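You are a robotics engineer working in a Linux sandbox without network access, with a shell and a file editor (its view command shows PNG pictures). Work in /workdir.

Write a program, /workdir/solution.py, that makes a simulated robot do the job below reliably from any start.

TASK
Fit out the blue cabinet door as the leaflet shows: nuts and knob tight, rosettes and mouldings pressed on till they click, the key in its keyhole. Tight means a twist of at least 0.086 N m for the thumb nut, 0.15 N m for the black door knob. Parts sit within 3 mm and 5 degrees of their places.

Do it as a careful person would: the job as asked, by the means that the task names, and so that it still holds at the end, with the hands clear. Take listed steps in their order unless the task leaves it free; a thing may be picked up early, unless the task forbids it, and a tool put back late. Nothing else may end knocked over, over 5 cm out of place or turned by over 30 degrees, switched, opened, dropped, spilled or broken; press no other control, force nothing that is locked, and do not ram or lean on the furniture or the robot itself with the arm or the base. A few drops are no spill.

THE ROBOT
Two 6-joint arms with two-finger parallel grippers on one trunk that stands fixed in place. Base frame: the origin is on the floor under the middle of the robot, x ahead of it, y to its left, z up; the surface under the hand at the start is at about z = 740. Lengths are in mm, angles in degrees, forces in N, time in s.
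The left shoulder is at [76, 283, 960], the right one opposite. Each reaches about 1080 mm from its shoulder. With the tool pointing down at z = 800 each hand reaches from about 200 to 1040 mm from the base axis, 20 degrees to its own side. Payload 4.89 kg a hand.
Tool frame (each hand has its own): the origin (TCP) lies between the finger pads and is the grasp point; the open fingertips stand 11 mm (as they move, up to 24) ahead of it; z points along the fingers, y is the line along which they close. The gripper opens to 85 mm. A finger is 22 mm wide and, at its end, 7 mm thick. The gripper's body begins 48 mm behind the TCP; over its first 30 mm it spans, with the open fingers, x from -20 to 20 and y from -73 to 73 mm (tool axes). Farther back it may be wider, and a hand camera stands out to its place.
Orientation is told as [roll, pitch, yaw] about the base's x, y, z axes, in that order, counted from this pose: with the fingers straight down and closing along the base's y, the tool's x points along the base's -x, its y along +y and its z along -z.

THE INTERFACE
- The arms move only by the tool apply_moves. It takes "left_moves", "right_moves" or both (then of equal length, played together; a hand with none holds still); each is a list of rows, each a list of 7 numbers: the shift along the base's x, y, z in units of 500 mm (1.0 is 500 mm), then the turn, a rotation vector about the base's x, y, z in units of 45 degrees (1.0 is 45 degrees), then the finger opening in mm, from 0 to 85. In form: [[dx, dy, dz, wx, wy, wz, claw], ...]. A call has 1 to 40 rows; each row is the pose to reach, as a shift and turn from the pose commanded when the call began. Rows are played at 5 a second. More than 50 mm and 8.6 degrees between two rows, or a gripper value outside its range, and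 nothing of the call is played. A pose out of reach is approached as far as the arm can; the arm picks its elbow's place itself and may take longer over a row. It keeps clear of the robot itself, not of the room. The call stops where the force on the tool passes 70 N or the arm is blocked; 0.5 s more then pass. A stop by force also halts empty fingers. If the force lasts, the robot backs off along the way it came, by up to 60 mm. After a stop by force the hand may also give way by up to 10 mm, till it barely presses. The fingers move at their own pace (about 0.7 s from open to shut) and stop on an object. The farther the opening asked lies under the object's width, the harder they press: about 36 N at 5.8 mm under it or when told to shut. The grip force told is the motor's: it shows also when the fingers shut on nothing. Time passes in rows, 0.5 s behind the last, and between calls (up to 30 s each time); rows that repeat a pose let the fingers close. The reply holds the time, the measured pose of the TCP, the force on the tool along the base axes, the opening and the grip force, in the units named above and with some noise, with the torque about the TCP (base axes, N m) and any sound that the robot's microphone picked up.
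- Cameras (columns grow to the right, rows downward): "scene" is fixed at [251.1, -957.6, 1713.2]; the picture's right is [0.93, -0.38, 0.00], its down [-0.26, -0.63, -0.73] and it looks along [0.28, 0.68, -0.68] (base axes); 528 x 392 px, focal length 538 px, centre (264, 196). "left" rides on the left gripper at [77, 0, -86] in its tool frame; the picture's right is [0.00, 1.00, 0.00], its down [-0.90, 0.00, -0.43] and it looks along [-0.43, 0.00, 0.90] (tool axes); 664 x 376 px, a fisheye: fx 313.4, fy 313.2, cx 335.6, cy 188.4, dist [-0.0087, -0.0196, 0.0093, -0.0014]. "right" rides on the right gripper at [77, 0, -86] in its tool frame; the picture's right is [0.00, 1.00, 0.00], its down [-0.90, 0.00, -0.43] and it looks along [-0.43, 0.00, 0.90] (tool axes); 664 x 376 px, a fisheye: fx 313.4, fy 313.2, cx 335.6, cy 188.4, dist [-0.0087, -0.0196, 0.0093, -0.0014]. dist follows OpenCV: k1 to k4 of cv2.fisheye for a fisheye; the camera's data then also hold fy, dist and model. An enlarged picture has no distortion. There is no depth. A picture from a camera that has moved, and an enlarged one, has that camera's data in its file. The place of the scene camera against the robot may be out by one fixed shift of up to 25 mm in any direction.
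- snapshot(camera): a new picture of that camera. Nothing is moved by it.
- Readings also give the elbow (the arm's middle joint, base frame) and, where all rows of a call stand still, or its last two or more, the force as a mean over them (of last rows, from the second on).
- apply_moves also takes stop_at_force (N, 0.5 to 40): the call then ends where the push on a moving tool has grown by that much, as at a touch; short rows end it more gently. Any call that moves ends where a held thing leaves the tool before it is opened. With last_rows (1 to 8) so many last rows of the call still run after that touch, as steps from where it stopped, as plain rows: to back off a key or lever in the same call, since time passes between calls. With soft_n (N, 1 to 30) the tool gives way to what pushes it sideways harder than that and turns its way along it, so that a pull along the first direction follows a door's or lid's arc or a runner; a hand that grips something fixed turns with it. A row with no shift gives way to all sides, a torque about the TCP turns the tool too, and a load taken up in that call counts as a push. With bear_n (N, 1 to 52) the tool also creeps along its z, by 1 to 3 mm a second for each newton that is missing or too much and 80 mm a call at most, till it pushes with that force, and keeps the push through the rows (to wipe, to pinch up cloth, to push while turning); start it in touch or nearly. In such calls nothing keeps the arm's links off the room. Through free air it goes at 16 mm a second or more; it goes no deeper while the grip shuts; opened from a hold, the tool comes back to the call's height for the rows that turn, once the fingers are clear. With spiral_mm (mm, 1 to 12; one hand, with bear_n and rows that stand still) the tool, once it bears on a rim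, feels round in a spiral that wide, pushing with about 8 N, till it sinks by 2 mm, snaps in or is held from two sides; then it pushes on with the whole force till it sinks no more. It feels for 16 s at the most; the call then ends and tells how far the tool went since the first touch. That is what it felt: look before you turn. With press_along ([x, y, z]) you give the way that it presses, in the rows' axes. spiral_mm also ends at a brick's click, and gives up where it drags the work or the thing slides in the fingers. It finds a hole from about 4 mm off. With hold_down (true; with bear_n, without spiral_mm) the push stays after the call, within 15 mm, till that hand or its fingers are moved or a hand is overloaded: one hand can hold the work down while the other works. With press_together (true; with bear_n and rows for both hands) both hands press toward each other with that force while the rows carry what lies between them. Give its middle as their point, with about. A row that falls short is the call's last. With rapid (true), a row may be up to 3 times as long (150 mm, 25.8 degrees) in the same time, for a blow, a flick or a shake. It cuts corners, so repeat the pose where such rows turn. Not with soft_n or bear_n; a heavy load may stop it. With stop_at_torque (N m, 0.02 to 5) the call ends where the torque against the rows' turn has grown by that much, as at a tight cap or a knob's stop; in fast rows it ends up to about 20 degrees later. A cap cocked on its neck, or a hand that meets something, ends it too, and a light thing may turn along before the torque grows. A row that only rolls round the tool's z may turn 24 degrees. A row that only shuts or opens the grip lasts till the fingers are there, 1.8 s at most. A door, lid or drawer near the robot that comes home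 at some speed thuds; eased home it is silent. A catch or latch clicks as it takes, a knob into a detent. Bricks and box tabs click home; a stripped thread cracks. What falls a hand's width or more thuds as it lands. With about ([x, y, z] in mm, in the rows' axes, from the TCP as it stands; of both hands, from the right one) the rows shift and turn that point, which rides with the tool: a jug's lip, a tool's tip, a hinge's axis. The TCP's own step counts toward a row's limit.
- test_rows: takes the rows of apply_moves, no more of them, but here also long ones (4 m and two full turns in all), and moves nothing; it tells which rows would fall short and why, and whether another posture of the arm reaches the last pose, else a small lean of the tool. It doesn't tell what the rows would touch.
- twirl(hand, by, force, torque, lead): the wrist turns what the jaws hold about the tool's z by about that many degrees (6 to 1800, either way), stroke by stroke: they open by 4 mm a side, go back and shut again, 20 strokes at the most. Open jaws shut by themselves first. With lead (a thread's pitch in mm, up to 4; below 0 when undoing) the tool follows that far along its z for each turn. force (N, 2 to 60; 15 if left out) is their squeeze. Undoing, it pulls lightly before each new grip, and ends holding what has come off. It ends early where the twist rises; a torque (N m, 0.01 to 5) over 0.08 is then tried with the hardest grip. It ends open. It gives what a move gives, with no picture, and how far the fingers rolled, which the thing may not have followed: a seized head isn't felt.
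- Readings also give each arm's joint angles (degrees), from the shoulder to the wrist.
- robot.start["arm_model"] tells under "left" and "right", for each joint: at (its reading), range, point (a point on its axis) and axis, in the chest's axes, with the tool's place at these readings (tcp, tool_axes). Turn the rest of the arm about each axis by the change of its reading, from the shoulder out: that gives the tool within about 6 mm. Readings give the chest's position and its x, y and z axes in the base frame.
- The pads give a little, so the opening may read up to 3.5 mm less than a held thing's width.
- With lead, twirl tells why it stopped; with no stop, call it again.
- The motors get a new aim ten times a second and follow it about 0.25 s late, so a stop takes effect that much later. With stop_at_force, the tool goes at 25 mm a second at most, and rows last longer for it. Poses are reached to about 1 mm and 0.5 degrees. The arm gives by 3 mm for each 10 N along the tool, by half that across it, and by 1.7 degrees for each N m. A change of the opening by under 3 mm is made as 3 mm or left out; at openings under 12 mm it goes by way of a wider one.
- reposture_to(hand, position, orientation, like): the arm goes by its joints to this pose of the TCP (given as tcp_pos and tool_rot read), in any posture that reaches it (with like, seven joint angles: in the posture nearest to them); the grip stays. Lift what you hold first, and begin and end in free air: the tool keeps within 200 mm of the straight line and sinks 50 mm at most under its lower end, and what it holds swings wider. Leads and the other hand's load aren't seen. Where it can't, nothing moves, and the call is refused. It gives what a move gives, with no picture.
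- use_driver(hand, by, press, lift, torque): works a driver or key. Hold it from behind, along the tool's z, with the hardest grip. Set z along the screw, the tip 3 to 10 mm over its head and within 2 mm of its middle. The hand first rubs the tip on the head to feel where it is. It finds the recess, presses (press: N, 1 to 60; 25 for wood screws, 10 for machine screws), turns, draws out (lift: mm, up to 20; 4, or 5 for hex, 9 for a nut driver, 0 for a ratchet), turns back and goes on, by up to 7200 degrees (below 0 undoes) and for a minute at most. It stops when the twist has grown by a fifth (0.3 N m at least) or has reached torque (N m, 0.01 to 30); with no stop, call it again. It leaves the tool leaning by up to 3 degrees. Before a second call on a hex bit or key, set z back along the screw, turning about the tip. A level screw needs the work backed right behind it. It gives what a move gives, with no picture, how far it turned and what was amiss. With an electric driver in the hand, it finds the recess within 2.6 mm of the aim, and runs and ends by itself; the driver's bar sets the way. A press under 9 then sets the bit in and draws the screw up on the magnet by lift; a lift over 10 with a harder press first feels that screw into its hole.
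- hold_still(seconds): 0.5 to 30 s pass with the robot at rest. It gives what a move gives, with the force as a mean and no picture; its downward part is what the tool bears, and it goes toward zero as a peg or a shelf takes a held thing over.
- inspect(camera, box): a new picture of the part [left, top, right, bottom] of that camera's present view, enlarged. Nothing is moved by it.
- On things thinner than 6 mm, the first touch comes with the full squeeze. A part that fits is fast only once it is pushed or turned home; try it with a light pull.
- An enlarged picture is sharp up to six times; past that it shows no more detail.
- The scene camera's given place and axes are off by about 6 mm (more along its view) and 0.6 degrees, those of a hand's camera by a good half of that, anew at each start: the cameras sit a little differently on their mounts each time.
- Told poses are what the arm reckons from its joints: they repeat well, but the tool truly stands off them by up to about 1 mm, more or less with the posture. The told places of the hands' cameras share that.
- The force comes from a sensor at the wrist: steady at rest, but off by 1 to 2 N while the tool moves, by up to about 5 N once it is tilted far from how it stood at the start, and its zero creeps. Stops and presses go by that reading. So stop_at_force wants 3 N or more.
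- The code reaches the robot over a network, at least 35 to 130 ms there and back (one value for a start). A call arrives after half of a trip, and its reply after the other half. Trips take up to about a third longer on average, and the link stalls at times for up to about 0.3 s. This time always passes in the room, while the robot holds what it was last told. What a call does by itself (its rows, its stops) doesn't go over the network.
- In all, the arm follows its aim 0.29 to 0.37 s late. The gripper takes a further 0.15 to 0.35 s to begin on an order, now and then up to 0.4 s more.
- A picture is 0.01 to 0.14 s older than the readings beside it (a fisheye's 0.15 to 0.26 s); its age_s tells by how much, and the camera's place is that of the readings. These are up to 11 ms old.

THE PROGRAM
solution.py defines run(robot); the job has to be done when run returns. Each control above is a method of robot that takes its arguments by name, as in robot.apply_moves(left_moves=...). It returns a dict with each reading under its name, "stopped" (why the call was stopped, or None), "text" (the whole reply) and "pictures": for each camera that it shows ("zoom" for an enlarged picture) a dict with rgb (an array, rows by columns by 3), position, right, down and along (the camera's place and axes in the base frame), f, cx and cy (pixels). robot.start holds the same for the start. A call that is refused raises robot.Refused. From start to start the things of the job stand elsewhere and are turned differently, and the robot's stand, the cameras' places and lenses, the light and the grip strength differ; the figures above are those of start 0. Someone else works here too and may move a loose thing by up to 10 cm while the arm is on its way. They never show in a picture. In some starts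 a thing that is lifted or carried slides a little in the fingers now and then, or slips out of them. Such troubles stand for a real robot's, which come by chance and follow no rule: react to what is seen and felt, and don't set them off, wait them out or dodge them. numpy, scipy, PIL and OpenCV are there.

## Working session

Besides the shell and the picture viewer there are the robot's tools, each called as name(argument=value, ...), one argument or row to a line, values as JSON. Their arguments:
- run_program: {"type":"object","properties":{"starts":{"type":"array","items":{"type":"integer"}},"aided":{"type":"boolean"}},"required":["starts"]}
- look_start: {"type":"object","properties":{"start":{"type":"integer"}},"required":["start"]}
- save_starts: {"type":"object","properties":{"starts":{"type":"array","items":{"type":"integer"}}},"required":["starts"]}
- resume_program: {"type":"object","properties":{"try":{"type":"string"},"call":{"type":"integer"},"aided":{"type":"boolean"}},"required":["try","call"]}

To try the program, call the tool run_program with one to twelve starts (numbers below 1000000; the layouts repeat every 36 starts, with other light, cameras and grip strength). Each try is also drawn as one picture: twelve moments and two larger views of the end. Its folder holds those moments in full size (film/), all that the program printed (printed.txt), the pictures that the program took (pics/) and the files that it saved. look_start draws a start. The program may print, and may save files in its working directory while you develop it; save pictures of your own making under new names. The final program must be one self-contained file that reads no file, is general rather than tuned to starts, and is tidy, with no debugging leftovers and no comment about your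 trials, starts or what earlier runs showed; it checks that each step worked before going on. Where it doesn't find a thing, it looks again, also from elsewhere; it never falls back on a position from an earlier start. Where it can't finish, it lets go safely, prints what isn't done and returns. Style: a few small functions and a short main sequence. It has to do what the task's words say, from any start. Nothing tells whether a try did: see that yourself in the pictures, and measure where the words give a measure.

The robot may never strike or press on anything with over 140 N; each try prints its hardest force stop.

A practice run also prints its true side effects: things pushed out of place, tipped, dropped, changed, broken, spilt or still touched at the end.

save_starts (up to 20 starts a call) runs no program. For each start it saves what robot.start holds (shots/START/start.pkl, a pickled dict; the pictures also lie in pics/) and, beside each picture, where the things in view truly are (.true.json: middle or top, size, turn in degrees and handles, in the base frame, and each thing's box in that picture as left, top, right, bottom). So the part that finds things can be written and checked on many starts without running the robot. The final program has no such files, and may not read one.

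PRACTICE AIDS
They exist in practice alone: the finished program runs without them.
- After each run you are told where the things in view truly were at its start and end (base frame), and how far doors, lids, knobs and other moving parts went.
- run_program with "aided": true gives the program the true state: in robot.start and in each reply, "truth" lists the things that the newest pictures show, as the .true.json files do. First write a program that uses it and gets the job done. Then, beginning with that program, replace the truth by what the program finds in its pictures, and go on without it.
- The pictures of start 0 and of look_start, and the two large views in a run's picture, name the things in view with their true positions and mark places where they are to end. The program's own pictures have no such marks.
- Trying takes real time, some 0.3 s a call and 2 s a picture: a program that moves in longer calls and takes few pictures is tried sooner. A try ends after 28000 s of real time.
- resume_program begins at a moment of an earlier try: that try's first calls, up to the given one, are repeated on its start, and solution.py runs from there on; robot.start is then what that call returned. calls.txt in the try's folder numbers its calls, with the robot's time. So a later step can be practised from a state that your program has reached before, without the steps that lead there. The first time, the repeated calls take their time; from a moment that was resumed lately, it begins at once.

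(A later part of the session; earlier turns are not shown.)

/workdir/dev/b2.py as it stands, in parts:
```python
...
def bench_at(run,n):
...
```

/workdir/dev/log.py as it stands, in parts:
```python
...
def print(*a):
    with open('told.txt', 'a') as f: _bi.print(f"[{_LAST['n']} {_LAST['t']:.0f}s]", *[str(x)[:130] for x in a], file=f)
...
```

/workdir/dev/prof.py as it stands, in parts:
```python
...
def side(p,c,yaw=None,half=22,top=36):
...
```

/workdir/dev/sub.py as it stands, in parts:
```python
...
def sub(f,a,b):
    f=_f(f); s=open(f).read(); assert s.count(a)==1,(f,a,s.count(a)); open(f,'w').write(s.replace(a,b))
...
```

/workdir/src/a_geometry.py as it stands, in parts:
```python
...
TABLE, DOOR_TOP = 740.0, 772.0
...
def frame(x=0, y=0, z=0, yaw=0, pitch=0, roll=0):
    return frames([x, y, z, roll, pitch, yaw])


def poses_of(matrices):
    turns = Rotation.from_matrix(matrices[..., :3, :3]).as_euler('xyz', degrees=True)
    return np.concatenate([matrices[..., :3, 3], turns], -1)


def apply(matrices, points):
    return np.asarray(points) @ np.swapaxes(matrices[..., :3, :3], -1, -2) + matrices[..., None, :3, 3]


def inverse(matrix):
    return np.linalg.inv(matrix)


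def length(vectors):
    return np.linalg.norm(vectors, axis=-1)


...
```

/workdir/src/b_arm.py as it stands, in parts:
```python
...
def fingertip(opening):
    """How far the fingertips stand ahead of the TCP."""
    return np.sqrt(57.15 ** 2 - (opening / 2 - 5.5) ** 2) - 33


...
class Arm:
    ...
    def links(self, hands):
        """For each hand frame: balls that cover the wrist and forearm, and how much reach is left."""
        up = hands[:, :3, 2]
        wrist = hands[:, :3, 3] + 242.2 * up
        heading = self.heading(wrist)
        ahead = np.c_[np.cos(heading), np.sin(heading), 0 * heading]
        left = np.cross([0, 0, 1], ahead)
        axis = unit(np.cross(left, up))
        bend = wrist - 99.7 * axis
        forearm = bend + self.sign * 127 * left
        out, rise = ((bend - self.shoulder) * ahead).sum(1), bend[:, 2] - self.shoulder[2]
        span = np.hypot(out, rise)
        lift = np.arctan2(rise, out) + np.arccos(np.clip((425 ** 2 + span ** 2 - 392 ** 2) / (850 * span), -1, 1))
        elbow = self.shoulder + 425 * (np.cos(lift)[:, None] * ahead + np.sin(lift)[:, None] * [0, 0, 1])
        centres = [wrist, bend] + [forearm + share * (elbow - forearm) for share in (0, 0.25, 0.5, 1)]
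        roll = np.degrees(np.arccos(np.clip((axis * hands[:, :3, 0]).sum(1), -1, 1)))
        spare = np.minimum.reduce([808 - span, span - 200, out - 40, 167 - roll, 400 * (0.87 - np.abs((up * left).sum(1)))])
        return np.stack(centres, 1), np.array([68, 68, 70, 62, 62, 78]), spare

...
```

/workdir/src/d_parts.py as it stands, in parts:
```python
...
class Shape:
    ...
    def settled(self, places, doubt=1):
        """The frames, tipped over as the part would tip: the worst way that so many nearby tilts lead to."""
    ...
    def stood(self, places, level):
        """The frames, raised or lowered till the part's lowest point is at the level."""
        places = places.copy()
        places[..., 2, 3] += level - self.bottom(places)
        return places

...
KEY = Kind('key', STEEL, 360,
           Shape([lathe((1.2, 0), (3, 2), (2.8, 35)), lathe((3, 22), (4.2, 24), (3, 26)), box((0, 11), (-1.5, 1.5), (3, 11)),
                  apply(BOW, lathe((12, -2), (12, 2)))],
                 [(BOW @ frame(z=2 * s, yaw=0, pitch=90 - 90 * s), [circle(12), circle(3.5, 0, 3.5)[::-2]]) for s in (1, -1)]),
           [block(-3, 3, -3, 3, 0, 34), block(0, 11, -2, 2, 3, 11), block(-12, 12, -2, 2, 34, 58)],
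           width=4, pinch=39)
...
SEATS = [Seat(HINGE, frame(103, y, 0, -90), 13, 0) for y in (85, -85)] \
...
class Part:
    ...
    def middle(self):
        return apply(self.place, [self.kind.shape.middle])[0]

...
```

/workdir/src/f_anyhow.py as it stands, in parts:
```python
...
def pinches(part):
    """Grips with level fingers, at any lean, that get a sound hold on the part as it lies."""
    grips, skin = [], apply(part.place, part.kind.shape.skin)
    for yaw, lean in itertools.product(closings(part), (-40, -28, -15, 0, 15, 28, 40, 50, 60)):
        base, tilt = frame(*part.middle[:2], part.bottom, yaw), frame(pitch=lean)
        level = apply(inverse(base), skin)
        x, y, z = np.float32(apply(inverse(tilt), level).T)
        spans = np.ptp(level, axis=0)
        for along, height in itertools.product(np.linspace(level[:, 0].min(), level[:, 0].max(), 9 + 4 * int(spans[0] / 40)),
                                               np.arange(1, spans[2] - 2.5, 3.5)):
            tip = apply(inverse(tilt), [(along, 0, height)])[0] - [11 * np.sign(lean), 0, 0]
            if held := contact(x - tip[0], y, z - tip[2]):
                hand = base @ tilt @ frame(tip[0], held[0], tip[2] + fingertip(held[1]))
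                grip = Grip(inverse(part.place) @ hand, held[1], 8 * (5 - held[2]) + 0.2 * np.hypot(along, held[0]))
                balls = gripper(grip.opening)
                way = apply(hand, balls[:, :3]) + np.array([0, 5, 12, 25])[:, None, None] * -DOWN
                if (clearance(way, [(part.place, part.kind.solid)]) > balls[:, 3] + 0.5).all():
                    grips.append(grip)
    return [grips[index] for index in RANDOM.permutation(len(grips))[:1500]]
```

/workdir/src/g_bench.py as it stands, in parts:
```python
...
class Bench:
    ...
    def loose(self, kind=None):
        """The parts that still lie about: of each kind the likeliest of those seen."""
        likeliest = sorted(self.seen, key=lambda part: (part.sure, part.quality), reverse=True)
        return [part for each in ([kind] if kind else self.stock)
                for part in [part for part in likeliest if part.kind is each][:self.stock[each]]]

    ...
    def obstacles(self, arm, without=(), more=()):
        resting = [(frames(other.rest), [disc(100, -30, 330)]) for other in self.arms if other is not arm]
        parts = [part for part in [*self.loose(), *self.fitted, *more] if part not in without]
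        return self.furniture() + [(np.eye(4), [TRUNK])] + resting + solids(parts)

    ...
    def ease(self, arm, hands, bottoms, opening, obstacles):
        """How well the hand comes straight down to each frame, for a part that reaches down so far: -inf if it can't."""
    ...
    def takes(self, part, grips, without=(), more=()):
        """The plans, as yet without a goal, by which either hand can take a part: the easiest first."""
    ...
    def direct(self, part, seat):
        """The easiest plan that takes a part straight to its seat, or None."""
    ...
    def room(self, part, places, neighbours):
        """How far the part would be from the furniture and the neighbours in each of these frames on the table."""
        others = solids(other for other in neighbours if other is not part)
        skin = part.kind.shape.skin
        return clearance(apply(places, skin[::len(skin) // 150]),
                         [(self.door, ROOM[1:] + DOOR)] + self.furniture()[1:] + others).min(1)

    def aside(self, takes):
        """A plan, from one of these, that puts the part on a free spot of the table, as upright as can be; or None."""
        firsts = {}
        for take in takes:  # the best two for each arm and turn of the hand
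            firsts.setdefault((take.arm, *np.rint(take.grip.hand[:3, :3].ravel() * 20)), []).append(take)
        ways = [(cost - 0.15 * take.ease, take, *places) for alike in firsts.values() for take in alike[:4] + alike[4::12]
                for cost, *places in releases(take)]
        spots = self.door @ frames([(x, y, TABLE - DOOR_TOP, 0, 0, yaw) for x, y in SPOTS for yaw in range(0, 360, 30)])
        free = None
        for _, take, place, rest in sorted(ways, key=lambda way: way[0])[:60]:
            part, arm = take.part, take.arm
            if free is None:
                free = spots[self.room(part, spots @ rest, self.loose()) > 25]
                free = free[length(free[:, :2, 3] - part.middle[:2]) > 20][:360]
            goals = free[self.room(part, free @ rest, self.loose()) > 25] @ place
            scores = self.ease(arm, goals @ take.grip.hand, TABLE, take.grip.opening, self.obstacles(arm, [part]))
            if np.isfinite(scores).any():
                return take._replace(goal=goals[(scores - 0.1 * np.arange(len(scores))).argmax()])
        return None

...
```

```bash
cd /workdir; cat dev/k6.py dev/b2.py dev/b1.py dev/t.py dev/calls.py dev/sub.py; ls runs; df -h /workdir | tail -1; free -m
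```

```text
from b2 import *
b,l,L=bench_at('023_start1',1408)
print(l['n'],l['tag'], np.abs(rgb_of(l).astype(int)-rgb_of({**l,'pic':{'rgb':None}})).max())
part=b.loose(KEY)[0]; print(poses_of(part.place)); seat=SEATS[-1]
gr=pinches(part); tk=b.takes(part,gr); print(len(gr),len(tk))
seen=set()
for t in tk:
    h=poses_of(part.place@t.grip.hand); goal=t.arm.door@seat.place; g=poses_of(goal@t.grip.hand)
    key=(round(h[4]),round(t.grip.width),round(g[5]/10),t.arm.side)
    if key in seen: continue
    seen.add(key)
    ob=b.obstacles(t.arm,[part]); gaps=t.arm.gaps(g,t.grip.opening,ob)[0]
    print(t.arm.side[0],'lean',h[4].round(),'w',round(t.grip.width,1),'tip in key',apply(t.grip.hand,[[0,0,-fingertip(t.grip.width)]])[0].round(),'goal',g[3:].round(),'gap %.1f'%gaps[:-1].min(),gaps[:-1].argmin(),'spare %.0f'%gaps[-1])
from b1 import *
def bench_at(run,n):
    L=load(run); l=[l for l in L if l['n']<=n][-1]
    b=Bench.__new__(Bench); b.arms=[Arm(R,'right'),Arm(R,'left')]
    for a in b.arms: a.door=[x for x in L if x['side']==a.side and x['door'] is not None][-1]['door']
    b.door,b.leaflet,b.fixtures=b.arms[1].door,l['leaflet'],[]
    b.fitted=[Part(K[k],p) for k,p in l['fitted']]
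    b.stock=Counter(HOLDER if seat.kind is KEY else seat.kind for seat in SEATS[len(b.fitted):]) if len(b.fitted)<17 else Counter([KEY])
    b.seen=[Part(K[k],p,q,s,s and not Part(K[k],p).upright) for k,p,q,s in l['seen']]
    b.duds,b.last_seen,b.held,b.setbacks=[],{},None,0
    return b,l,L
from v import *
from g1 import G
START=pickle.load(open(sorted(glob.glob('/workdir/shots/*/start.pkl'))[0],'rb'))
class R: start=START
def bench_of(g,place):
    l=g['round'][0]; c=np.array(g['truth']['centre'])
    b=Bench.__new__(Bench); b.arms=[Arm(R,'right'),Arm(R,'left')]
    for a in b.arms: a.door=l['door']
    b.door,b.leaflet,b.fixtures=l['door'],l['leaflet'],[]
    b.stock=Counter(HOLDER if seat.kind is KEY else seat.kind for seat in SEATS)
    b.fitted=[Part(K[k],p) for k,p in l['fitted'] if p[0,3]<1500]
    b.seen=[Part(HOLDER if k=='key' else K[k],p,q,True) for k,p,q in l['seen'] if length(p[:2,3]-c[:2])>10 and q>0.55]
    b.duds,b.last_seen,b.held,b.setbacks=[],{},None,0
    kind=K[g['kind']]
    if kind is KEY: b.stock=Counter([KEY])
    part=Part(kind,steadied(kind.shape,place),0.9,True,True); b.seen.append(part)
    return b,part,SEATS[len(l['fitted'])-1]
if __name__=='__main__':
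  for n in eval(sys.argv[1]):
    g=G[n]; place=pickle.load(open(f'drops/p{n}.pkl','rb'))
    b,part,seat=bench_of(g,place)
    t=time.time(); loc=poses_of(inverse(b.door)@part.place)
    msg=f"{n} {g['kind'][-8:]:8} at {loc[:2].round()} bot {part.bottom-740:.1f} tilt {np.degrees(np.arccos(part.place[2,2].clip(-1,1))):.0f} "
    if on_seat(b,part,seat): print(msg,'SEATED'); continue
    if part.upright or part.kind is KEY:
        p=b.direct(part,seat)
        if p: print(msg,'direct %.0f'%p.ease,'%.1fs'%(time.time()-t)); continue
    gr=pinches(part); t1=time.time(); tk=b.takes(part,gr); t2=time.time(); p=b.aside(tk); t3=time.time()
    msg+=f'pin {len(gr)} takes {len(tk)} '
    if p:
        h=poses_of(part.place@p.grip.hand); h2=poses_of(p.goal@p.grip.hand); rest=part.kind.shape.settled(p.goal[None])[0]
        msg+=f"ease {p.ease:.0f} w {p.grip.width:.1f} flaw {p.grip.flaw:.0f} lean {h[4]:.0f} -> {h2[3]:.0f},{h2[4]:.0f} rel tilt {np.degrees(np.arccos(p.goal[2,2].clip(-1,1))):.0f} up {part.kind.shape.bottom(p.goal)-740:.0f} end {np.degrees(np.arccos(rest[2,2].clip(-1,1))):.0f}"
    else:
        p=b.drag(part); msg+='DRAG '+(str((p.goal-part.place)[:2,3].round()) if p else 'NONE')
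    print(msg,'%.0f %.0f %.0f %.0fs'%(t1-t,t2-t1,t3-t2,time.time()-t3),flush=True)
import sys, pickle, glob, time
sys.path.insert(0,'/workdir'); sys.path.insert(0,'/workdir/dev')
import numpy as np, cv2
np.set_printoptions(suppress=True, precision=2, linewidth=170)
exec(''.join(open(f).read() for f in sorted(glob.glob('/workdir/src/[a-z]_*.py'))))
from mont import mont
def load(run):
    L=pickle.load(open(f'/workdir/runs/{run}/log.pkl','rb'))
    fs=sorted(glob.glob(f'/workdir/runs/{run}/pics/*_zoom.png'),key=lambda f:int(f.split('/')[-1].split('_')[0]))
    for l,f in zip(L,fs): l['file']=f
    return L
def rgb_of(l):
    r=l['pic']['rgb']
    if r is None: return cv2.imread(l['file'])[...,::-1].copy()
    return r if r.ndim==3 else cv2.imdecode(r,1)
def vw(l, error=None): return View({**l['pic'],'rgb':rgb_of(l)}, l['error'] if error is None else error, frames(l['pose']), l['width'])
def dots(im, px, c=(255,0,255)):
    for u,v in px:
        if 0<=u<im.shape[1]-1 and 0<=v<im.shape[0]-1: im[int(round(v)),int(round(u))]=c
S11=[0,1,3,4,5,6,7,8,10,13,16,19]
def load11(s):
    C=pickle.load(open('/workdir/dev/cal011.pkl','rb')); L=load(f'011_start{s}')
    for l in L: l['door'],l['error']=C[s,l['side']]
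    return L
TRUTH=pickle.load(open('/workdir/dev/truth.pkl','rb'))
import pickle,sys,numpy as np
np.set_printoptions(suppress=True, precision=1, linewidth=200)
def calls(run): return pickle.load(open(f'/workdir/runs/{run}/calls.pkl','rb'))
def show(c): print(c['n'],f"{c['t']:.0f}s",c['side'][0],c['where'][-34:],' '.join(f'{x:.1f}' for x in c['pose']),'w',c['w'],'F',' '.join(f'{x:.0f}' for x in c['F']),(c['stop'] or '').replace('stopped in row','r').replace('the force on the tool changed by as much as was asked','TOUCH').split('; the commanded')[0][:110],[e[:90] for e in c['extra']] or '')
if __name__=='__main__':
    for c in calls(sys.argv[1]):
        if eval(sys.argv[2],dict(c)): show(c)
def _f(f): return f if '/' in f else '/workdir/src/'+f+('' if f.endswith('.py') else '.py')
def sub(f,a,b):
    f=_f(f); s=open(f).read(); assert s.count(a)==1,(f,a,s.count(a)); open(f,'w').write(s.replace(a,b))
def between(f,a,b,new):
    f=_f(f); s=open(f).read(); i=s.index(a); j=s.index(b,i) if b else len(s); open(f,'w').write(s[:i]+new+s[j:])
002_start0
003_start0
004_start0
005_start0
006_start0
007_start0
008_start0
008_start36
009_start0
009_start1
009_start2
009_start3
009_start4
009_start5
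009_start6
009_start7
009_start8
009_start9
010_start3
011_start0
011_start1
011_start10
011_start13
011_start16
011_start19
011_start3
011_start4
011_start5
011_start6
011_start7
011_start8
012_start0
013_start0
014_start0
015_start0
016_start1
016_start10
016_start13
016_start16
016_start2
016_start3
016_start4
016_start5
016_start6
016_start7
016_start8
016_start9
017_start10
017_start13
017_start2
017_start4
017_start6
017_start9
018_start0
018_start3
018_start4
018_start7
019_start0
019_start11
019_start12
019_start14
019_start15
019_start17
019_start18
019_start19
019_start4
019_start7
020_start37
020_start38
020_start39
020_start41
020_start42
020_start44
020_start45
020_start46
020_start49
020_start52
021_start0
021_start4
021_start7
022_start0
022_start4
023_start1
023_start11
023_start12
023_start14
023_start15
023_start18
023_start2
023_start3
023_start4
023_start5
023_start6
023_start7
/dev/vda        252G   11G   71G  13% /
               total        used        free      shared  buff/cache   available
Mem:            3984         372        3253          13         593        3611
Swap:              0           0           0
```

```bash
cd /workdir/dev; export OMP_NUM_THREADS=1 OPENBLAS_NUM_THREADS=1; python k6.py; grep -c . ../runs/023_start*/printed.txt; cat slips.py | head -40
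```

```text
1404 fit/<genexpr>/advance/make_reachable/aim 0
[ 546.65  -73.13  744.32   90.32    3.54 -179.94]
136 240
r lean 0.0 w 58.0 tip in key [ 0. -3. 29.] goal [90. -0. 94.] gap -52.9 55 spare -73
l lean 0.0 w 58.0 tip in key [ 0. -3. 29.] goal [90. -0. 94.] gap -52.9 55 spare -150
r lean 0.0 w 14.1 tip in key [ 4. -3.  5.] goal [ 180.   90. -176.] gap -64.1 5 spare -79
l lean 0.0 w 14.1 tip in key [ 4. -3.  5.] goal [ 180.   90. -176.] gap -64.1 5 spare -159
r lean 0.0 w 14.1 tip in key [ 4. -3.  5.] goal [180. -90.   4.] gap -64.1 5 spare -79
l lean 0.0 w 14.1 tip in key [ 4. -3.  5.] goal [180. -90.   4.] gap -64.1 5 spare -159
r lean -15.0 w 58.0 tip in key [-8. -1. 29.] goal [90.  0. 79.] gap -52.9 55 spare -49
l lean -15.0 w 58.0 tip in key [-8. -1. 29.] goal [90.  0. 79.] gap -52.9 55 spare -181
r lean 15.0 w 58.0 tip in key [ 8.  0. 29.] goal [ 90.  -0. 109.] gap -52.9 55 spare -89
l lean 15.0 w 58.0 tip in key [ 8.  0. 29.] goal [ 90.  -0. 109.] gap -52.9 55 spare -111
l lean 0.0 w 58.0 tip in key [ 0. -3. 29.] goal [-90.   0. -86.] gap -52.9 55 spare -150
r lean 0.0 w 58.0 tip in key [ 0. -3. 29.] goal [-90.   0. -86.] gap -52.9 55 spare -73
r lean 0.0 w 24.1 tip in key [ 0. -3. 53.] goal [ 180.   90. -176.] gap -30.0 42 spare -76
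l lean 0.0 w 24.1 tip in key [ 0. -3. 53.] goal [ 180.   90. -176.] gap -29.0 42 spare -152
r lean 0.0 w 24.1 tip in key [ 0. -3. 53.] goal [180. -90.   4.] gap -41.0 0 spare -76
l lean 0.0 w 24.1 tip in key [ 0. -3. 53.] goal [180. -90.   4.] gap -41.0 0 spare -152
r lean -15.0 w 8.2 tip in key [ 0. -0. 18.] goal [ 0. 75.  4.] gap -26.7 47 spare -43
l lean -15.0 w 8.2 tip in key [ 0. -0. 18.] goal [ 0. 75.  4.] gap -26.7 47 spare -118
r lean 15.0 w 8.2 tip in key [ 0. -0. 18.] goal [   0.  -75. -176.] gap -41.6 0 spare -43
l lean 15.0 w 8.2 tip in key [ 0. -0. 18.] goal [   0.  -75. -176.] gap -41.6 0 spare -118
r lean -28.0 w 58.0 tip in key [-7.  2. 29.] goal [90.  0. 66.] gap -52.6 54 spare -17
l lean -28.0 w 58.0 tip in key [-7.  2. 29.] goal [90.  0. 66.] gap -52.6 54 spare -202
r lean -15.0 w 24.1 tip in key [ 0. -0. 43.] goal [ 0. 75.  4.] gap -9.2 47 spare -42
l lean -15.0 w 24.1 tip in key [ 0. -0. 43.] goal [ 0. 75.  4.] gap -9.2 47 spare -117
r lean 15.0 w 24.1 tip in key [ 0. -0. 43.] goal [   0.  -75. -176.] gap -19.9 5 spare -42
l lean 15.0 w 24.1 tip in key [ 0. -0. 43.] goal [   0.  -75. -176.] gap -21.5 5 spare -117
r lean -15.0 w 14.1 tip in key [ 4. -0. -1.] goal [ 0. 75.  4.] gap -37.8 55 spare -42
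l lean -15.0 w 14.1 tip in key [ 4. -0. -1.] goal [ 0. 75.  4.] gap -37.8 55 spare -121
r lean 15.0 w 14.1 tip in key [ 4. -0. -1.] goal [   0.  -75. -176.] gap -56.6 0 spare -42
l lean 15.0 w 14.1 tip in key [ 4. -0. -1.] goal [   0.  -75. -176.] gap -56.6 0 spare -121
l lean 15.0 w 58.0 tip in key [-8. -1. 29.] goal [ -90.   -0. -101.] gap -52.9 55 spare -181
l lean -28.0 w 8.2 tip in key [-0.  2. 14.] goal [ 0. 62.  4.] gap -11.3 6 spare -79
r lean 28.0 w 8.2 tip in key [-0.  2. 14.] goal [   0.  -62. -176.] gap -29.3 5 spare -8
l lean 28.0 w 8.2 tip in key [-0.  2. 14.] goal [   0.  -62. -176.] gap -30.9 5 spare -79
r lean -28.0 w 8.2 tip in key [-0.  2. 14.] goal [ 0. 62.  4.] gap -11.3 6 spare -3
r lean 15.0 w 58.0 tip in key [-8. -1. 29.] goal [ -90.   -0. -101.] gap -52.9 55 spare -49
l lean -28.0 w 24.1 tip in key [-0.  2. 39.] goal [ 0. 62.  4.] gap 7.6 52 spare -80
r lean 28.0 w 24.1 tip in key [-0.  2. 39.] goal [   0.  -62. -176.] gap -25.1 55 spare -8
l lean 28.0 w 24.1 tip in key [-0.  2. 39.] goal [   0.  -62. -176.] gap -26.7 55 spare -80
r lean -28.0 w 24.1 tip in key [-0.  2. 39.] goal [ 0. 62.  4.] gap 8.1 52 spare -4
r lean -40.0 w 58.0 tip in key [-9.  3. 29.] goal [90.  0. 54.] gap -44.0 10 spare 19
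l lean -40.0 w 58.0 tip in key [-9.  3. 29.] goal [90.  0. 54.] gap -43.9 10 spare -210
r lean -28.0 w 14.0 tip in key [ 4.  2. -0.] goal [ 0. 62.  4.] gap -21.7 47 spare -1
l lean -28.0 w 14.0 tip in key [ 4.  2. -0.] goal [ 0. 62.  4.] gap -21.7 47 spare -81
r lean 28.0 w 14.0 tip in key [ 4.  2. -0.] goal [   0.  -62. -176.] gap -29.4 5 spare -8
l lean 28.0 w 14.0 tip in key [ 4.  2. -0.] goal [   0.  -62. -176.] gap -31.1 5 spare -81
l lean -40.0 w 8.2 tip in key [-0.  4. 16.] goal [ 0. 50.  4.] gap -8.8 6 spare -39
r lean 40.0 w 8.2 tip in key [-0.  4. 16.] goal [   0.  -50. -176.] gap -25.6 55 spare -6
l lean 40.0 w 8.2 tip in key [-0.  4. 16.] goal [   0.  -50. -176.] gap -26.5 55 spare -39
r lean -40.0 w 8.2 tip in key [-0.  4. 16.] goal [ 0. 50.  4.] gap -8.8 6 spare 40
l lean 28.0 w 58.0 tip in key [-7.  2. 29.] goal [ -90.   -0. -114.] gap -52.6 54 spare -202
l lean -40.0 w 24.1 tip in key [-0.  4. 40.] goal [ 0. 50.  4.] gap 8.4 56 spare -41
r lean 40.0 w 24.1 tip in key [-0.  4. 40.] goal [   0.  -50. -176.] gap -2.7 55 spare -6
l lean 40.0 w 24.1 tip in key [-0.  4. 40.] goal [   0.  -50. -176.] gap -2.9 55 spare -41
r lean 28.0 w 58.0 tip in key [-7.  2. 29.] goal [ -90.   -0. -114.] gap -52.6 54 spare -17
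r lean -40.0 w 24.0 tip in key [-0.  4. 52.] goal [180. -50.   4.] gap -98.2 0 spare -119
r lean 50.0 w 8.2 tip in key [-0.  5. 31.] goal [ 180.   40. -176.] gap -70.8 0 spare -122
l lean 50.0 w 8.2 tip in key [-0.  5. 31.] goal [ 180.   40. -176.] gap -67.8 0 spare -211
r lean 40.0 w 14.0 tip in key [ 4.  4. 18.] goal [ 180.   50. -176.] gap -85.7 0 spare -128
l lean 40.0 w 14.0 tip in key [ 4.  4. 18.] goal [ 180.   50. -176.] gap -86.2 0 spare -217
r lean -40.0 w 14.0 tip in key [ 4.  4. 18.] goal [180. -50.   4.] gap -85.7 0 spare -128
l lean -40.0 w 14.0 tip in key [4. 4. 1.] goal [ 0. 50.  4.] gap -15.1 6 spare -41
r lean 50.0 w 24.1 tip in key [-0.  5. 55.] goal [ 180.   40. -176.] gap -88.8 0 spare -114
l lean 50.0 w 24.1 tip in key [-0.  5. 55.] goal [ 180.   40. -176.] gap -87.8 0 spare -204
l lean 40.0 w 58.0 tip in key [-9.  3. 29.] goal [ -90.   -0. -126.] gap -43.9 10 spare -210
r lean 50.0 w 14.0 tip in key [4. 5. 3.] goal [   0.  -40. -176.] gap -15.9 6 spare -5
l lean 50.0 w 14.0 tip in key [4. 5. 3.] goal [   0.  -40. -176.] gap -15.9 6 spare -5
r lean 40.0 w 58.0 tip in key [-9.  3. 29.] goal [ -90.   -0. -126.] gap -44.0 10 spare 19
l lean 50.0 w 58.0 tip in key [-7.  5. 29.] goal [ -90.   -0. -136.] gap -50.5 10 spare -212
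r lean 60.0 w 14.1 tip in key [ 4.  6. -1.] goal [   0.  -30. -176.] gap -15.4 6 spare -3
r lean 60.0 w 8.2 tip in key [-0.  6. 19.] goal [   0.  -30. -176.] gap -2.9 6 spare -3
r lean 50.0 w 58.0 tip in key [-7.  5. 29.] goal [ -90.   -0. -136.] gap -50.5 10 spare 55
l lean 60.0 w 8.2 tip in key [-0.  6. 30.] goal [ 180.   30. -176.] gap -83.2 0 spare -206
r lean 60.0 w 5.9 tip in key [-0.  6.  9.] goal [   0.  -30. -176.] gap -12.6 6 spare -3
l lean 60.0 w 14.0 tip in key [ 4.  7. 15.] goal [ 180.   30. -176.] gap -73.5 0 spare -214
l lean 60.0 w 5.8 tip in key [-0.  6. 25.] goal [ 180.   30. -176.] gap -79.9 0 spare -208
l lean 60.0 w 24.1 tip in key [-0.  6. 54.] goal [ 180.   30. -176.] gap -81.5 0 spare -198
r lean 60.0 w 24.1 tip in key [-0.  6. 38.] goal [   0.  -30. -176.] gap 8.1 56 spare -3
../runs/023_start1/printed.txt:108
../runs/023_start11/printed.txt:3
../runs/023_start12/printed.txt:3
../runs/023_start14/printed.txt:24
../runs/023_start15/printed.txt:35
../runs/023_start18/printed.txt:3
../runs/023_start2/printed.txt:85
../runs/023_start3/printed.txt:114
../runs/023_start4/printed.txt:20
../runs/023_start5/printed.txt:10
../runs/023_start6/printed.txt:98
../runs/023_start7/printed.txt:23
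from t import *
from calls import calls
def slips(run):
    C=calls(run); L=None; out=[]
    for i,c in enumerate(C):
        if c['stop'] and 'left the tool' in c['stop']:
            L=L or load(run)
            g=[d for d in C[:i] if d['where'].endswith('take/stay')][-1]
            b=[l for l in L if l['n']>c['n']][0]; a=[l for l in L if l['n']<c['n']][-1]
            name=c['plan'][0]; key={'knob':'door knob'}.get(name,name)
            T=sorted([t for t in b['truth'] if key in t['name']],key=lambda t:length(np.array(t['centre'][:2])-c['pose'][:2]))[:1]
            print(run,c['n'],name,c['where'][-16:],f"dt {c['t']-g['t']:.1f} from",g['pose'][:2].round(),'hand',c['pose'].round(),'w',g['w'],'->',[(t['centre'],t['yaw'],t['tilt']) for t in T],'door',b['door'][:2,3].round(),c['extra'])
            out.append(b['pic']['rgb'])
    return out
if __name__=='__main__':
    ims=[]
    for r in sys.argv[1:]:
        for d in sorted(glob.glob(f'/workdir/runs/{r}_start*')): ims+=slips(d.split('/')[-1])
    mont(ims,4,(380,380))
```

```bash
cd /workdir/dev; export OMP_NUM_THREADS=1 OPENBLAS_NUM_THREADS=1; python - <<'E'
from sub import *
sub('b_arm','167 - roll','172 - roll')
sub('e_upright' if False else 'f_anyhow',"""        spans = np.ptp(level, axis=0)
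        for along, height in itertools.product(np.linspace(level[:, 0].min(), level[:, 0].max(), 9 + 4 * int(spans[0] / 40)),
                                               np.arange(1, spans[2] - 2.5, 3.5)):
""","""        alongs = np.linspace(level[:, 0].min(), level[:, 0].max(), np.clip(int(np.ptp(level[:, 0]) / 2.2), 9, 27))
        for along, height in itertools.product(alongs, np.arange(1, level[:, 2].max() - 2.5, 3.5)):
""")
E
cat > k7.py <<'E'
from b2 import *
rng=np.random.default_rng(int(sys.argv[1]))
for run in sys.argv[2:]:
  b,l,L=bench_at(run,10**6); b.fitted=[Part(s.kind,b.door@s.place) for s in SEATS[:17]]; b.stock=Counter([KEY]); seat=SEATS[-1]
  print(run,poses_of(b.door).round())
  for i in range(6):
    while True:
        x,y=rng.uniform(-300,200),rng.uniform(-400,400); s=1 if i%2 else -1
        pl=KEY.shape.settled((b.door@frame(x,y,0,rng.uniform(0,360))@frame(roll=90*s))[None]); pl=KEY.shape.stood(pl,TABLE)[0]
        part=Part(KEY,pl,0.9,True,True)
        if b.room(part,pl[None],[])[0]>3: break
    msg=f'  face {s} at {x:.0f} {y:.0f} '; t=time.time()
    for k in range(4):
        b.seen=[part]; p=b.direct(part,seat)
        if p:
            h=poses_of(part.place@p.grip.hand); g=poses_of(p.goal@p.grip.hand)
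            msg+=f'direct {p.arm.side[0]} ease {p.ease:.0f} w {p.grip.width:.1f} lean {h[4]:.0f} goal {g[3:].round()} tip {apply(p.grip.hand,[[0,0,-fingertip(p.grip.width)]])[0].round()}'; break
        p=b.aside(b.takes(part,pinches(part)))
        if not p: msg+='NO ASIDE'; break
        part=Part(KEY,KEY.shape.stood(KEY.shape.settled(p.goal[None]),TABLE)[0],0.9,True,True); msg+=f'aside(w {p.grip.width:.0f} face {part.place[2,1]:.0f}) '
    print(msg,'%.0fs'%(time.time()-t),flush=True)
E
python k7.py 0 023_start1 023_start4 > /tmp/o1 & python k7.py 1 023_start7 023_start15 >/tmp/o2; wait; cat /tmp/o1 /tmp/o2
```

```text
023_start1 [720. -41. 772.   0.   0.   0.]
  face -1 at -292 251 aside(w 14 face -1) aside(w 14 face -1) aside(w 14 face -1) aside(w 14 face -1)  13s
  face 1 at 3 184 aside(w 24 face 1) aside(w 14 face 1) direct r ease -228 w 24.0 lean 50 goal [   0.  -44. -179.] tip [-0.  6. 37.] 6s
  face -1 at 168 253 aside(w 14 face -1) aside(w 14 face -1) direct l ease -151 w 24.0 lean 40 goal [  0. -54.  -1.] tip [-0. -5. 38.] 5s
  face 1 at 129 -373 aside(w 14 face 1) aside(w 14 face 1) direct r ease -228 w 24.0 lean 50 goal [   0.  -44. -179.] tip [-0.  6. 37.] 4s
  face -1 at -212 291 aside(w 14 face -1) aside(w 14 face -1) aside(w 14 face -1) aside(w 14 face -1)  12s
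  face 1 at -150 -62 aside(w 58 face 1) aside(w 14 face 1) aside(w 14 face 1) aside(w 14 face 1)  11s
023_start4 [670. -40. 772.   0.   0.  -0.]
  face -1 at -238 136 aside(w 14 face -1) aside(w 14 face -1) aside(w 14 face -1) aside(w 14 face -1)  10s
  face 1 at 190 148 direct r ease -178 w 24.0 lean -40 goal [-0. 54.  1.] tip [-0.  5. 35.] 0s
  face -1 at -57 312 aside(w 14 face -1) aside(w 14 face -1) aside(w 14 face -1) aside(w 14 face -1)  9s
  face 1 at 145 -218 aside(w 14 face 1) aside(w 14 face 1) aside(w 14 face 1) aside(w 14 face 1)  9s
  face -1 at -258 266 aside(w 14 face -1) aside(w 14 face -1) aside(w 14 face -1) aside(w 14 face -1)  10s
  face 1 at -180 301 aside(w 14 face 1) aside(w 14 face 1) aside(w 14 face 1) aside(w 14 face 1)  10s
023_start7 [620. -40. 772.   0.   0.   0.]
  face -1 at -44 360 aside(w 14 face -1) aside(w 14 face -1) direct l ease -154 w 24.0 lean 28 goal [  0. -66.  -1.] tip [-0. -3. 39.] 7s
  face 1 at -286 203 aside(w 58 face 1) aside(w 14 face 1) direct r ease -203 w 24.0 lean -28 goal [-0. 66.  1.] tip [-0.  3. 39.] 5s
  face -1 at -135 231 aside(w 14 face -1) aside(w 14 face -1) direct l ease -154 w 24.0 lean 28 goal [  0. -66.  -1.] tip [-0. -3. 39.] 6s
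  face 1 at -73 -293 aside(w 14 face 1) aside(w 14 face 1) aside(w 14 face 1) aside(w 14 face 1)  13s
  face -1 at -198 -190 aside(w 14 face -1) aside(w 14 face -1) aside(w 14 face -1) aside(w 14 face -1)  9s
  face 1 at -160 -12 aside(w 58 face 1) aside(w 14 face 1) aside(w 14 face 1) aside(w 14 face 1)  12s
023_start15 [719. -39. 772.   0.   0.   0.]
  face -1 at 181 180 aside(w 14 face -1) aside(w 14 face -1) aside(w 14 face -1) aside(w 14 face -1)  10s
  face 1 at -162 -271 aside(w 14 face 1) aside(w 14 face 1) direct r ease -240 w 24.0 lean 50 goal [   0.  -44. -179.] tip [-0.  6. 37.] 6s
  face -1 at -42 -307 aside(w 14 face -1) aside(w 14 face -1) aside(w 14 face -1) aside(w 14 face -1)  9s
  face 1 at -280 23 aside(w 14 face 1) aside(w 14 face 1) aside(w 14 face 1) aside(w 14 face 1)  9s
  face -1 at -269 113 aside(w 14 face -1) aside(w 14 face -1) aside(w 14 face -1) aside(w 14 face -1)  13s
  face 1 at -4 -192 aside(w 24 face 1) aside(w 14 face 1) direct r ease -240 w 24.0 lean 50 goal [   0.  -44. -179.] tip [-0.  6. 37.] 7s
```

```bash
cd /workdir/dev; export OMP_NUM_THREADS=1 OPENBLAS_NUM_THREADS=1; cat > k8.py <<'E'
from b2 import *
b,l,L=bench_at('023_start1',10**6); seat=SEATS[-1]; b.stock=Counter([KEY]); b.seen=[]
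lf=inverse(b.door)@b.leaflet
for dx,dy in eval(sys.argv[1]):
  b.door=frame(dx,dy,772); b.leaflet=b.door@lf
  for a in b.arms: a.door=b.door
  b.fitted=[Part(s.kind,b.door@s.place) for s in SEATS[:17]]
  for s in (1,-1):
    rest=KEY.shape.stood(KEY.shape.settled(frame(roll=90*s)[None]),TABLE)[0]; rest=frame(yaw=90*s)@rest
    part=Part(KEY,rest,1,True,True); gr=[g for g in pinches(part) if g.width>20]
    ok=[]
    for arm in b.arms:
        sc=b.ease(arm,np.array([b.door@seat.place@g.hand for g in gr]),756,30,b.obstacles(arm))
        ok+=[(arm,g,x) for g,x in zip(gr,sc) if np.isfinite(x)]
    print('door',dx,dy,'face',s,'axis',rest[:3,2].round(2),sorted({(a.side[0],int(poses_of(rest@g.hand)[4].round()),int(poses_of(b.door@seat.place@g.hand)[4].round()),int(round(g.flaw)),int(x)) for a,g,x in ok}))
    for x,y in ((-200,0),(-200,-150),(-200,150),(-50,-250),(-50,250)):
        yaws=range(0,360,30); pl=np.array([frame(dx+x,dy+y,0,w)@rest for w in yaws])
        best=np.max([b.ease(a,pl@g.hand,740,30,b.obstacles(a))+x_ -g.flaw for a,g,x_ in ok]+[np.full(12,-np.inf)],0)
        print('   ',x,y,' '.join('   .' if not np.isfinite(v) else '%4.0f'%v for v in best))
E
python k8.py "[(620,-40),(620,60)]" > /tmp/o1 & python k8.py "[(770,-40),(770,60)]" >/tmp/o2; wait; cat /tmp/o1 /tmp/o2
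```

```text
door 620 -40 face 1 axis [ 1.   -0.   -0.07] [('l', -40, 54, 36, -69), ('l', 50, -44, 35, -72), ('l', 60, -34, 35, -58), ('r', -40, 54, 36, -62), ('r', 50, -44, 35, -104), ('r', 60, -34, 35, -71)]
    -200 0    .    .    . -154 -155    .    .    . -151 -147    .    .
    -200 -150    .    .    . -148 -150    .    .    .    . -147 -152 -236
    -200 150    . -240 -157 -154    .    .    .    . -144 -147    .    .
    -50 -250 -189    .    .    . -271 -141 -142 -147 -144 -147 -154 -162
    -50 250 -158 -156 -159    . -151 -148 -145 -141 -255    .    .    .
door 620 -40 face -1 axis [ 1.    0.   -0.06] [('l', -40, 53, 35, -75), ('l', -28, 65, 35, -94), ('l', -28, 65, 36, -94), ('l', 28, -65, 35, -70), ('l', 28, -65, 36, -70), ('l', 40, -53, 35, -53), ('l', 50, -43, 35, -43), ('l', 60, -33, 34, -33), ('l', 60, -33, 35, -33), ('r', -40, 53, 35, -78), ('r', -28, 65, 35, -136), ('r', -28, 65, 36, -138), ('r', 28, -65, 35, -110), ('r', 28, -65, 36, -111), ('r', 40, -53, 35, -53), ('r', 50, -43, 35, -43), ('r', 60, -33, 34, -33), ('r', 60, -33, 35, -33)]
    -200 0    .    . -136 -137 -152    .    .    . -140 -137 -135    .
    -200 -150 -133 -137 -139 -137 -152    .    .    .    . -137 -134 -137
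    -200 150 -133 -136 -134 -137 -177    .    .    . -140 -137 -139 -137
    -50 -250 -128    . -139    . -140 -146 -159 -151 -140 -138 -134 -131
    -50 250 -128 -131 -134 -142 -140 -149 -150 -143 -140    . -139    .
door 620 60 face 1 axis [ 1.   -0.   -0.07] [('l', -40, 54, 36, -62), ('l', 50, -44, 35, -74), ('l', 60, -34, 35, -59), ('r', -40, 54, 36, -62), ('r', 50, -44, 35, -74), ('r', 60, -34, 35, -60)]
    -200 0    .    .    . -147    .    .    .    . -144 -147    .    .
    -200 -150    .    .    . -147 -144    .    .    .    . -147 -150 -233
    -200 150    . -236 -153 -147    .    .    .    . -144 -147    .    .
    -50 -250 -160    .    .    . -255 -141 -138 -141 -144 -147 -151 -160
    -50 250 -159 -158 -154 -147 -144 -148 -145 -141 -257    .    .    .
door 620 60 face -1 axis [ 1.    0.   -0.06] [('l', -40, 53, 35, -77), ('l', -28, 65, 35, -108), ('l', -28, 65, 36, -109), ('l', 28, -65, 35, -82), ('l', 28, -65, 36, -83), ('l', 40, -53, 35, -53), ('l', 50, -43, 35, -43), ('l', 60, -33, 34, -33), ('l', 60, -33, 35, -33), ('r', -40, 53, 35, -76), ('r', -28, 65, 35, -116), ('r', -28, 65, 36, -117), ('r', 28, -65, 35, -91), ('r', 28, -65, 36, -92), ('r', 40, -53, 35, -53), ('r', 50, -43, 35, -43), ('r', 60, -33, 34, -33), ('r', 60, -33, 35, -33)]
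    -200 0    .    . -136 -137 -160    .    .    . -140 -137 -135    .
    -200 -150 -146 -149 -152 -137 -140    .    .    . -174 -137 -134 -149
    -200 150 -146 -149 -134 -137    .    .    .    . -157 -137 -152 -149
    -50 -250 -128    . -152    . -140 -143 -147 -150 -140 -138 -134 -131
    -50 250 -128 -131 -134 -137 -140 -153 -160 -147 -140    . -152    .
door 770 -40 face 1 axis [ 1.   -0.   -0.07] [('r', 50, -44, 35, -130), ('r', 60, -34, 35, -94)]
    -200 0    .    .    . -198 -223 -214 -215    . -204 -224    .    .
    -200 -150    .    .    . -198 -219 -207 -249 -213 -219 -204 -195    .
    -200 150    .    .    .    .    .    . -212    . -234 -207    .    .
    -50 -250    .    .    .    . -310 -235    . -234    .    .    . -229
    -50 250    .    .    .    .    . -226 -239    . -320    .    .    .
door 770 -40 face -1 axis [ 1.    0.   -0.06] [('l', -40, 53, 35, -77), ('l', -28, 65, 35, -91), ('l', -28, 65, 36, -91), ('l', 28, -65, 35, -65), ('l', 28, -65, 36, -65), ('l', 40, -53, 35, -53), ('l', 50, -43, 35, -43), ('l', 60, -33, 34, -33), ('l', 60, -33, 35, -33), ('r', -40, 53, 35, -80), ('r', -28, 65, 35, -109), ('r', -28, 65, 36, -109), ('r', 28, -65, 35, -65), ('r', 28, -65, 36, -65), ('r', 40, -53, 35, -53), ('r', 50, -43, 35, -43), ('r', 60, -33, 34, -33), ('r', 60, -33, 35, -33)]
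    -200 0    .    . -135 -137 -140 -143 -150 -143 -140 -137 -135    .
    -200 -150 -129 -132 -135 -137 -140 -143 -147 -150 -140 -137 -134 -132
    -200 150 -129 -132 -134 -137 -140 -156 -149 -143 -140 -137 -135 -132
    -50 -250 -129    . -135    . -140 -148 -148 -147 -140 -138 -134 -131
    -50 250 -129 -132 -135 -138 -140 -147 -150 -145 -140    . -135    .
door 770 60 face 1 axis [ 1.   -0.   -0.07] [('l', 60, -34, 35, -61), ('r', 60, -34, 35, -97)]
    -200 0    .    .    . -202 -171    . -183 -181 -176 -166    .    .
    -200 -150    .    .    . -175 -213 -216 -180 -214 -207 -219 -199    .
    -200 150    .    . -163 -170 -204 -231 -244 -173 -196 -166    .    .
    -50 -250    .    .    .    .    .    .    . -188    .    .    .    .
    -50 250    .    .    .    .    . -177    .    .    .    .    .    .
door 770 60 face -1 axis [ 1.    0.   -0.06] [('l', -40, 53, 35, -79), ('l', -28, 65, 35, -93), ('l', -28, 65, 36, -93), ('l', 28, -65, 35, -65), ('l', 28, -65, 36, -65), ('l', 40, -53, 35, -53), ('l', 50, -43, 35, -43), ('l', 60, -33, 34, -33), ('l', 60, -33, 35, -33), ('r', -40, 53, 35, -78), ('r', -28, 65, 35, -92), ('r', -28, 65, 36, -92), ('r', 28, -65, 35, -65), ('r', 28, -65, 36, -65), ('r', 40, -53, 35, -53), ('r', 50, -43, 35, -43), ('r', 60, -33, 34, -33), ('r', 60, -33, 35, -33)]
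    -200 0    .    . -135 -137 -141 -144 -150 -143 -140 -137 -135    .
    -200 -150 -129 -132 -135 -137 -140 -143 -149 -143 -140 -137 -134 -132
    -200 150 -129 -132 -134 -137 -140 -149 -155 -143 -140 -137 -135 -132
    -50 -250 -129    . -135    . -140 -145 -150 -143 -140 -138 -134 -132
    -50 250 -129 -131 -134 -138 -140 -146 -155 -148 -140    . -135    .
```

```bash
cd /workdir/runs; for s in 4 7 15 2 3 6; do echo == $s; grep -n -i "key" 023_start$s/printed.txt | head -12 | cut -c1-150; done
```

```text
== 4
19:[693 1205s] examine key [804. 351. 779.] (array([804. , 352. , 779.4]), 'tilt 5 q 0.54')
== 7
22:[756 1332s] examine key [718. 287. 779.] (array([718.1, 289.2, 779.9]), 'tilt 5 q 0.46')
== 15
34:[902 1622s] examine key [905. 326. 779.] (array([905.5, 327.4, 779.4]), 'tilt 4 q 0.43')
== 2
21:[725 1255s] examine key [818. 325. 779.] (array([817.4, 326. , 779.9]), 'tilt 4 q 0.54')
22:[738 1285s] INJECTED drop of key at [716. 149. 890.]
23:[738 1285s] search key
24:[763 1333s] examine key [738. 183. 743.] (array([737.3, 183.4, 744.1]), 'tilt 90 q 0.65')
25:[772 1356s] put_down key
26:[793 1387s] examine key [495. -40. 744.] (array([495.7, -39.7, 744.2]), 'tilt 90 q 0.57')
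27:[802 1410s] put_down key
28:[822 1438s] examine key [470. -40. 744.] (array([470.6, -39.5, 744.2]), 'tilt 89 q 0.59')
29:[831 1462s] put_down key
30:[851 1491s] examine key [495. -40. 744.] (array([495.8, -39.3, 744.2]), 'tilt 89 q 0.59')
31:[862 1520s] put_down key
32:[883 1550s] examine key [495. -15. 744.] (array([495.9, -14.9, 744.2]), 'tilt 90 q 0.53')
== 3
51:[1158 2154s] examine key [876. 321. 779.] (array([875.7, 321.8, 779.6]), 'tilt 5 q 0.57')
52:[1170 2180s] INJECTED drop of key at [674. -98. 891.]
53:[1170 2180s] search key
54:[1196 2236s] examine key [735. -12. 776.] (array([735.3, -12. , 776.1]), 'tilt 90 q 0.60')
55:[1204 2256s] the key is not in the fingers as it should be
56:[1207 2260s] search key
57:[1233 2313s] examine key [735. -12. 775.] (array([735.2, -12.1, 776.1]), 'tilt 90 q 0.57')
59:[1248 2346s] search key
60:[1273 2394s] examine key [735. -12. 775.] (array([735.2, -12.1, 776.1]), 'tilt 90 q 0.58')
61:[1281 2412s] the key is not in the fingers as it should be
62:[1284 2417s] search key
63:[1310 2469s] examine key [735. -12. 775.] (array([735.2, -12.2, 775. ]), 'tilt 90 q 0.54')
== 6
31:[899 1648s] examine key [650. 428. 779.] (array([650.2, 429. , 780.1]), 'tilt 5 q 0.55')
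32:[911 1675s] INJECTED drop of key at [581. 195. 891.]
33:[911 1675s] search key
34:[937 1730s] examine key [589. 246. 744.] (array([588.4, 245.8, 744.1]), 'tilt 90 q 0.55')
35:[946 1754s] the key is not in the fingers as it should be
36:[949 1759s] search key
37:[974 1808s] examine key [592. 246. 744.] (array([592.1, 245.9, 744.2]), 'tilt 90 q 0.53')
38:[983 1827s] put_down key
39:[1004 1860s] examine key [421.  35. 744.] (array([420.4,  33.1, 744.1]), 'tilt 90 q 0.61')
40:[1015 1886s] put_down key
41:[1036 1919s] examine key [420.  60. 744.] (array([418.8,  58.1, 743.4]), 'tilt 90 q 0.63')
42:[1046 1945s] put_down key
```

```bash
cd /workdir/dev; export OMP_NUM_THREADS=1 OPENBLAS_NUM_THREADS=1; python - <<'E'
from sub import *
sub('f_anyhow',"""np.clip(int(np.ptp(level[:, 0]) / 2.2), 9, 27))""","""11 + 4 * int(np.ptp(level[:, 0]) / 45))""")
sub('f_anyhow',"""    grips, skin = [], apply(part.place, part.kind.shape.skin)
""","""    grips, skin = [], part.kind.shape.skin
    skin = apply(part.place, skin[skin[:, 2] > 34] if part.kind is KEY else skin)  # a key is taken by its bow
""")
sub('g_bench',"""            if free is None:
                free = spots[self.room(part, spots @ rest, self.loose()) > 25]
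                free = free[length(free[:, :2, 3] - part.middle[:2]) > 20][:360]
            goals = free[self.room(part, free @ rest, self.loose()) > 25] @ place
""","""            if free is None:
                free = spots[self.room(part, spots @ rest, self.loose()) > 25]
                free = free[length(free[:, :2, 3] - part.middle[:2]) > 20][:360]
            goals = free[self.room(part, free @ rest, self.loose()) > 25] @ place
            if part.kind is KEY:  # lying crosswise, it can be taken by a hand that leans far
                goals = goals[np.abs(goals[:, 0, 2]) < 0.3]
""")
E
python k7.py 0 023_start1 023_start4 > /tmp/o1 & python k7.py 1 023_start7 023_start15 >/tmp/o2; wait; cat /tmp/o1 /tmp/o2
```

```text
023_start1 [720. -41. 772.   0.   0.   0.]
  face -1 at -292 251 direct l ease -134 w 24.0 lean 28 goal [ -0. -65.  -1.] tip [-0. -3. 36.] 0s
  face 1 at 3 184 aside(w 24 face 1) direct r ease -146 w 24.0 lean -40 goal [-0. 54.  1.] tip [-0.  5. 40.] 2s
  face -1 at 168 253 direct l ease -137 w 24.0 lean 28 goal [ -0. -65.  -1.] tip [-0. -3. 36.] 0s
  face 1 at 129 -373 aside(w 24 face 1) direct r ease -146 w 24.0 lean -40 goal [-0. 54.  1.] tip [-0.  5. 40.] 1s
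  face -1 at -212 291 direct l ease -135 w 24.0 lean 60 goal [  0. -33.  -1.] tip [-0. -7. 38.] 0s
  face 1 at -150 -62 NO ASIDE 0s
023_start4 [670. -40. 772.   0.   0.  -0.]
  face -1 at -238 136 direct r ease -132 w 24.0 lean 28 goal [ -0. -65.  -1.] tip [-0. -3. 36.] 0s
  face 1 at 190 148 aside(w 24 face 1) direct r ease -139 w 24.0 lean -40 goal [-0. 54.  1.] tip [-0.  5. 40.] 2s
  face -1 at -57 312 aside(w 24 face -1) direct r ease -137 w 24.0 lean 50 goal [ -0. -44.  -1.] tip [-0. -6. 39.] 2s
  face 1 at 145 -218 aside(w 24 face 1) direct r ease -139 w 24.0 lean -40 goal [ 0. 54.  1.] tip [-0.  5. 40.] 2s
  face -1 at -258 266 direct l ease -128 w 24.0 lean 60 goal [  0. -33.  -1.] tip [-0. -7. 38.] 0s
  face 1 at -180 301 aside(w 24 face 1) direct r ease -142 w 24.0 lean -40 goal [-0. 54.  1.] tip [-0.  5. 40.] 2s
023_start7 [620. -40. 772.   0.   0.   0.]
  face -1 at -44 360 direct l ease -166 w 24.0 lean 28 goal [ -0. -65.  -1.] tip [-0. -3. 36.] 0s
  face 1 at -286 203 aside(w 24 face 1) direct r ease -139 w 24.0 lean -40 goal [ 0. 54.  1.] tip [-0.  5. 40.] 2s
  face -1 at -135 231 direct l ease -149 w 24.0 lean 28 goal [  0. -65.  -1.] tip [-0. -3. 36.] 0s
  face 1 at -73 -293 aside(w 24 face 1) direct r ease -143 w 24.0 lean -40 goal [-0. 54.  1.] tip [-0.  5. 40.] 2s
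  face -1 at -198 -190 direct l ease -131 w 24.0 lean 28 goal [ -0. -65.  -1.] tip [-0. -3. 36.] 0s
  face 1 at -160 -12 direct r ease -308 w 24.0 lean 60 goal [  -0.  -34. -179.] tip [-0.  7. 38.] 0s
023_start15 [719. -39. 772.   0.   0.   0.]
  face -1 at 181 180 aside(w 24 face -1) direct r ease -137 w 24.0 lean 60 goal [ -0. -34.  -1.] tip [-0. -7. 38.] 2s
  face 1 at -162 -271 direct r ease -203 w 24.0 lean 60 goal [   0.  -34. -179.] tip [-0.  7. 38.] 0s
  face -1 at -42 -307 direct r ease -133 w 24.0 lean 28 goal [ -0. -65.  -1.] tip [-0. -3. 36.] 0s
  face 1 at -280 23 direct l ease -229 w 24.0 lean 60 goal [  -0.  -34. -179.] tip [-0.  7. 38.] 0s
  face -1 at -269 113 direct l ease -131 w 24.0 lean 60 goal [ -0. -33.  -1.] tip [-0. -7. 38.] 0s
  face 1 at -4 -192 direct l ease -262 w 24.0 lean 60 goal [   0.  -34. -179.] tip [-0.  7. 38.] 0s
```

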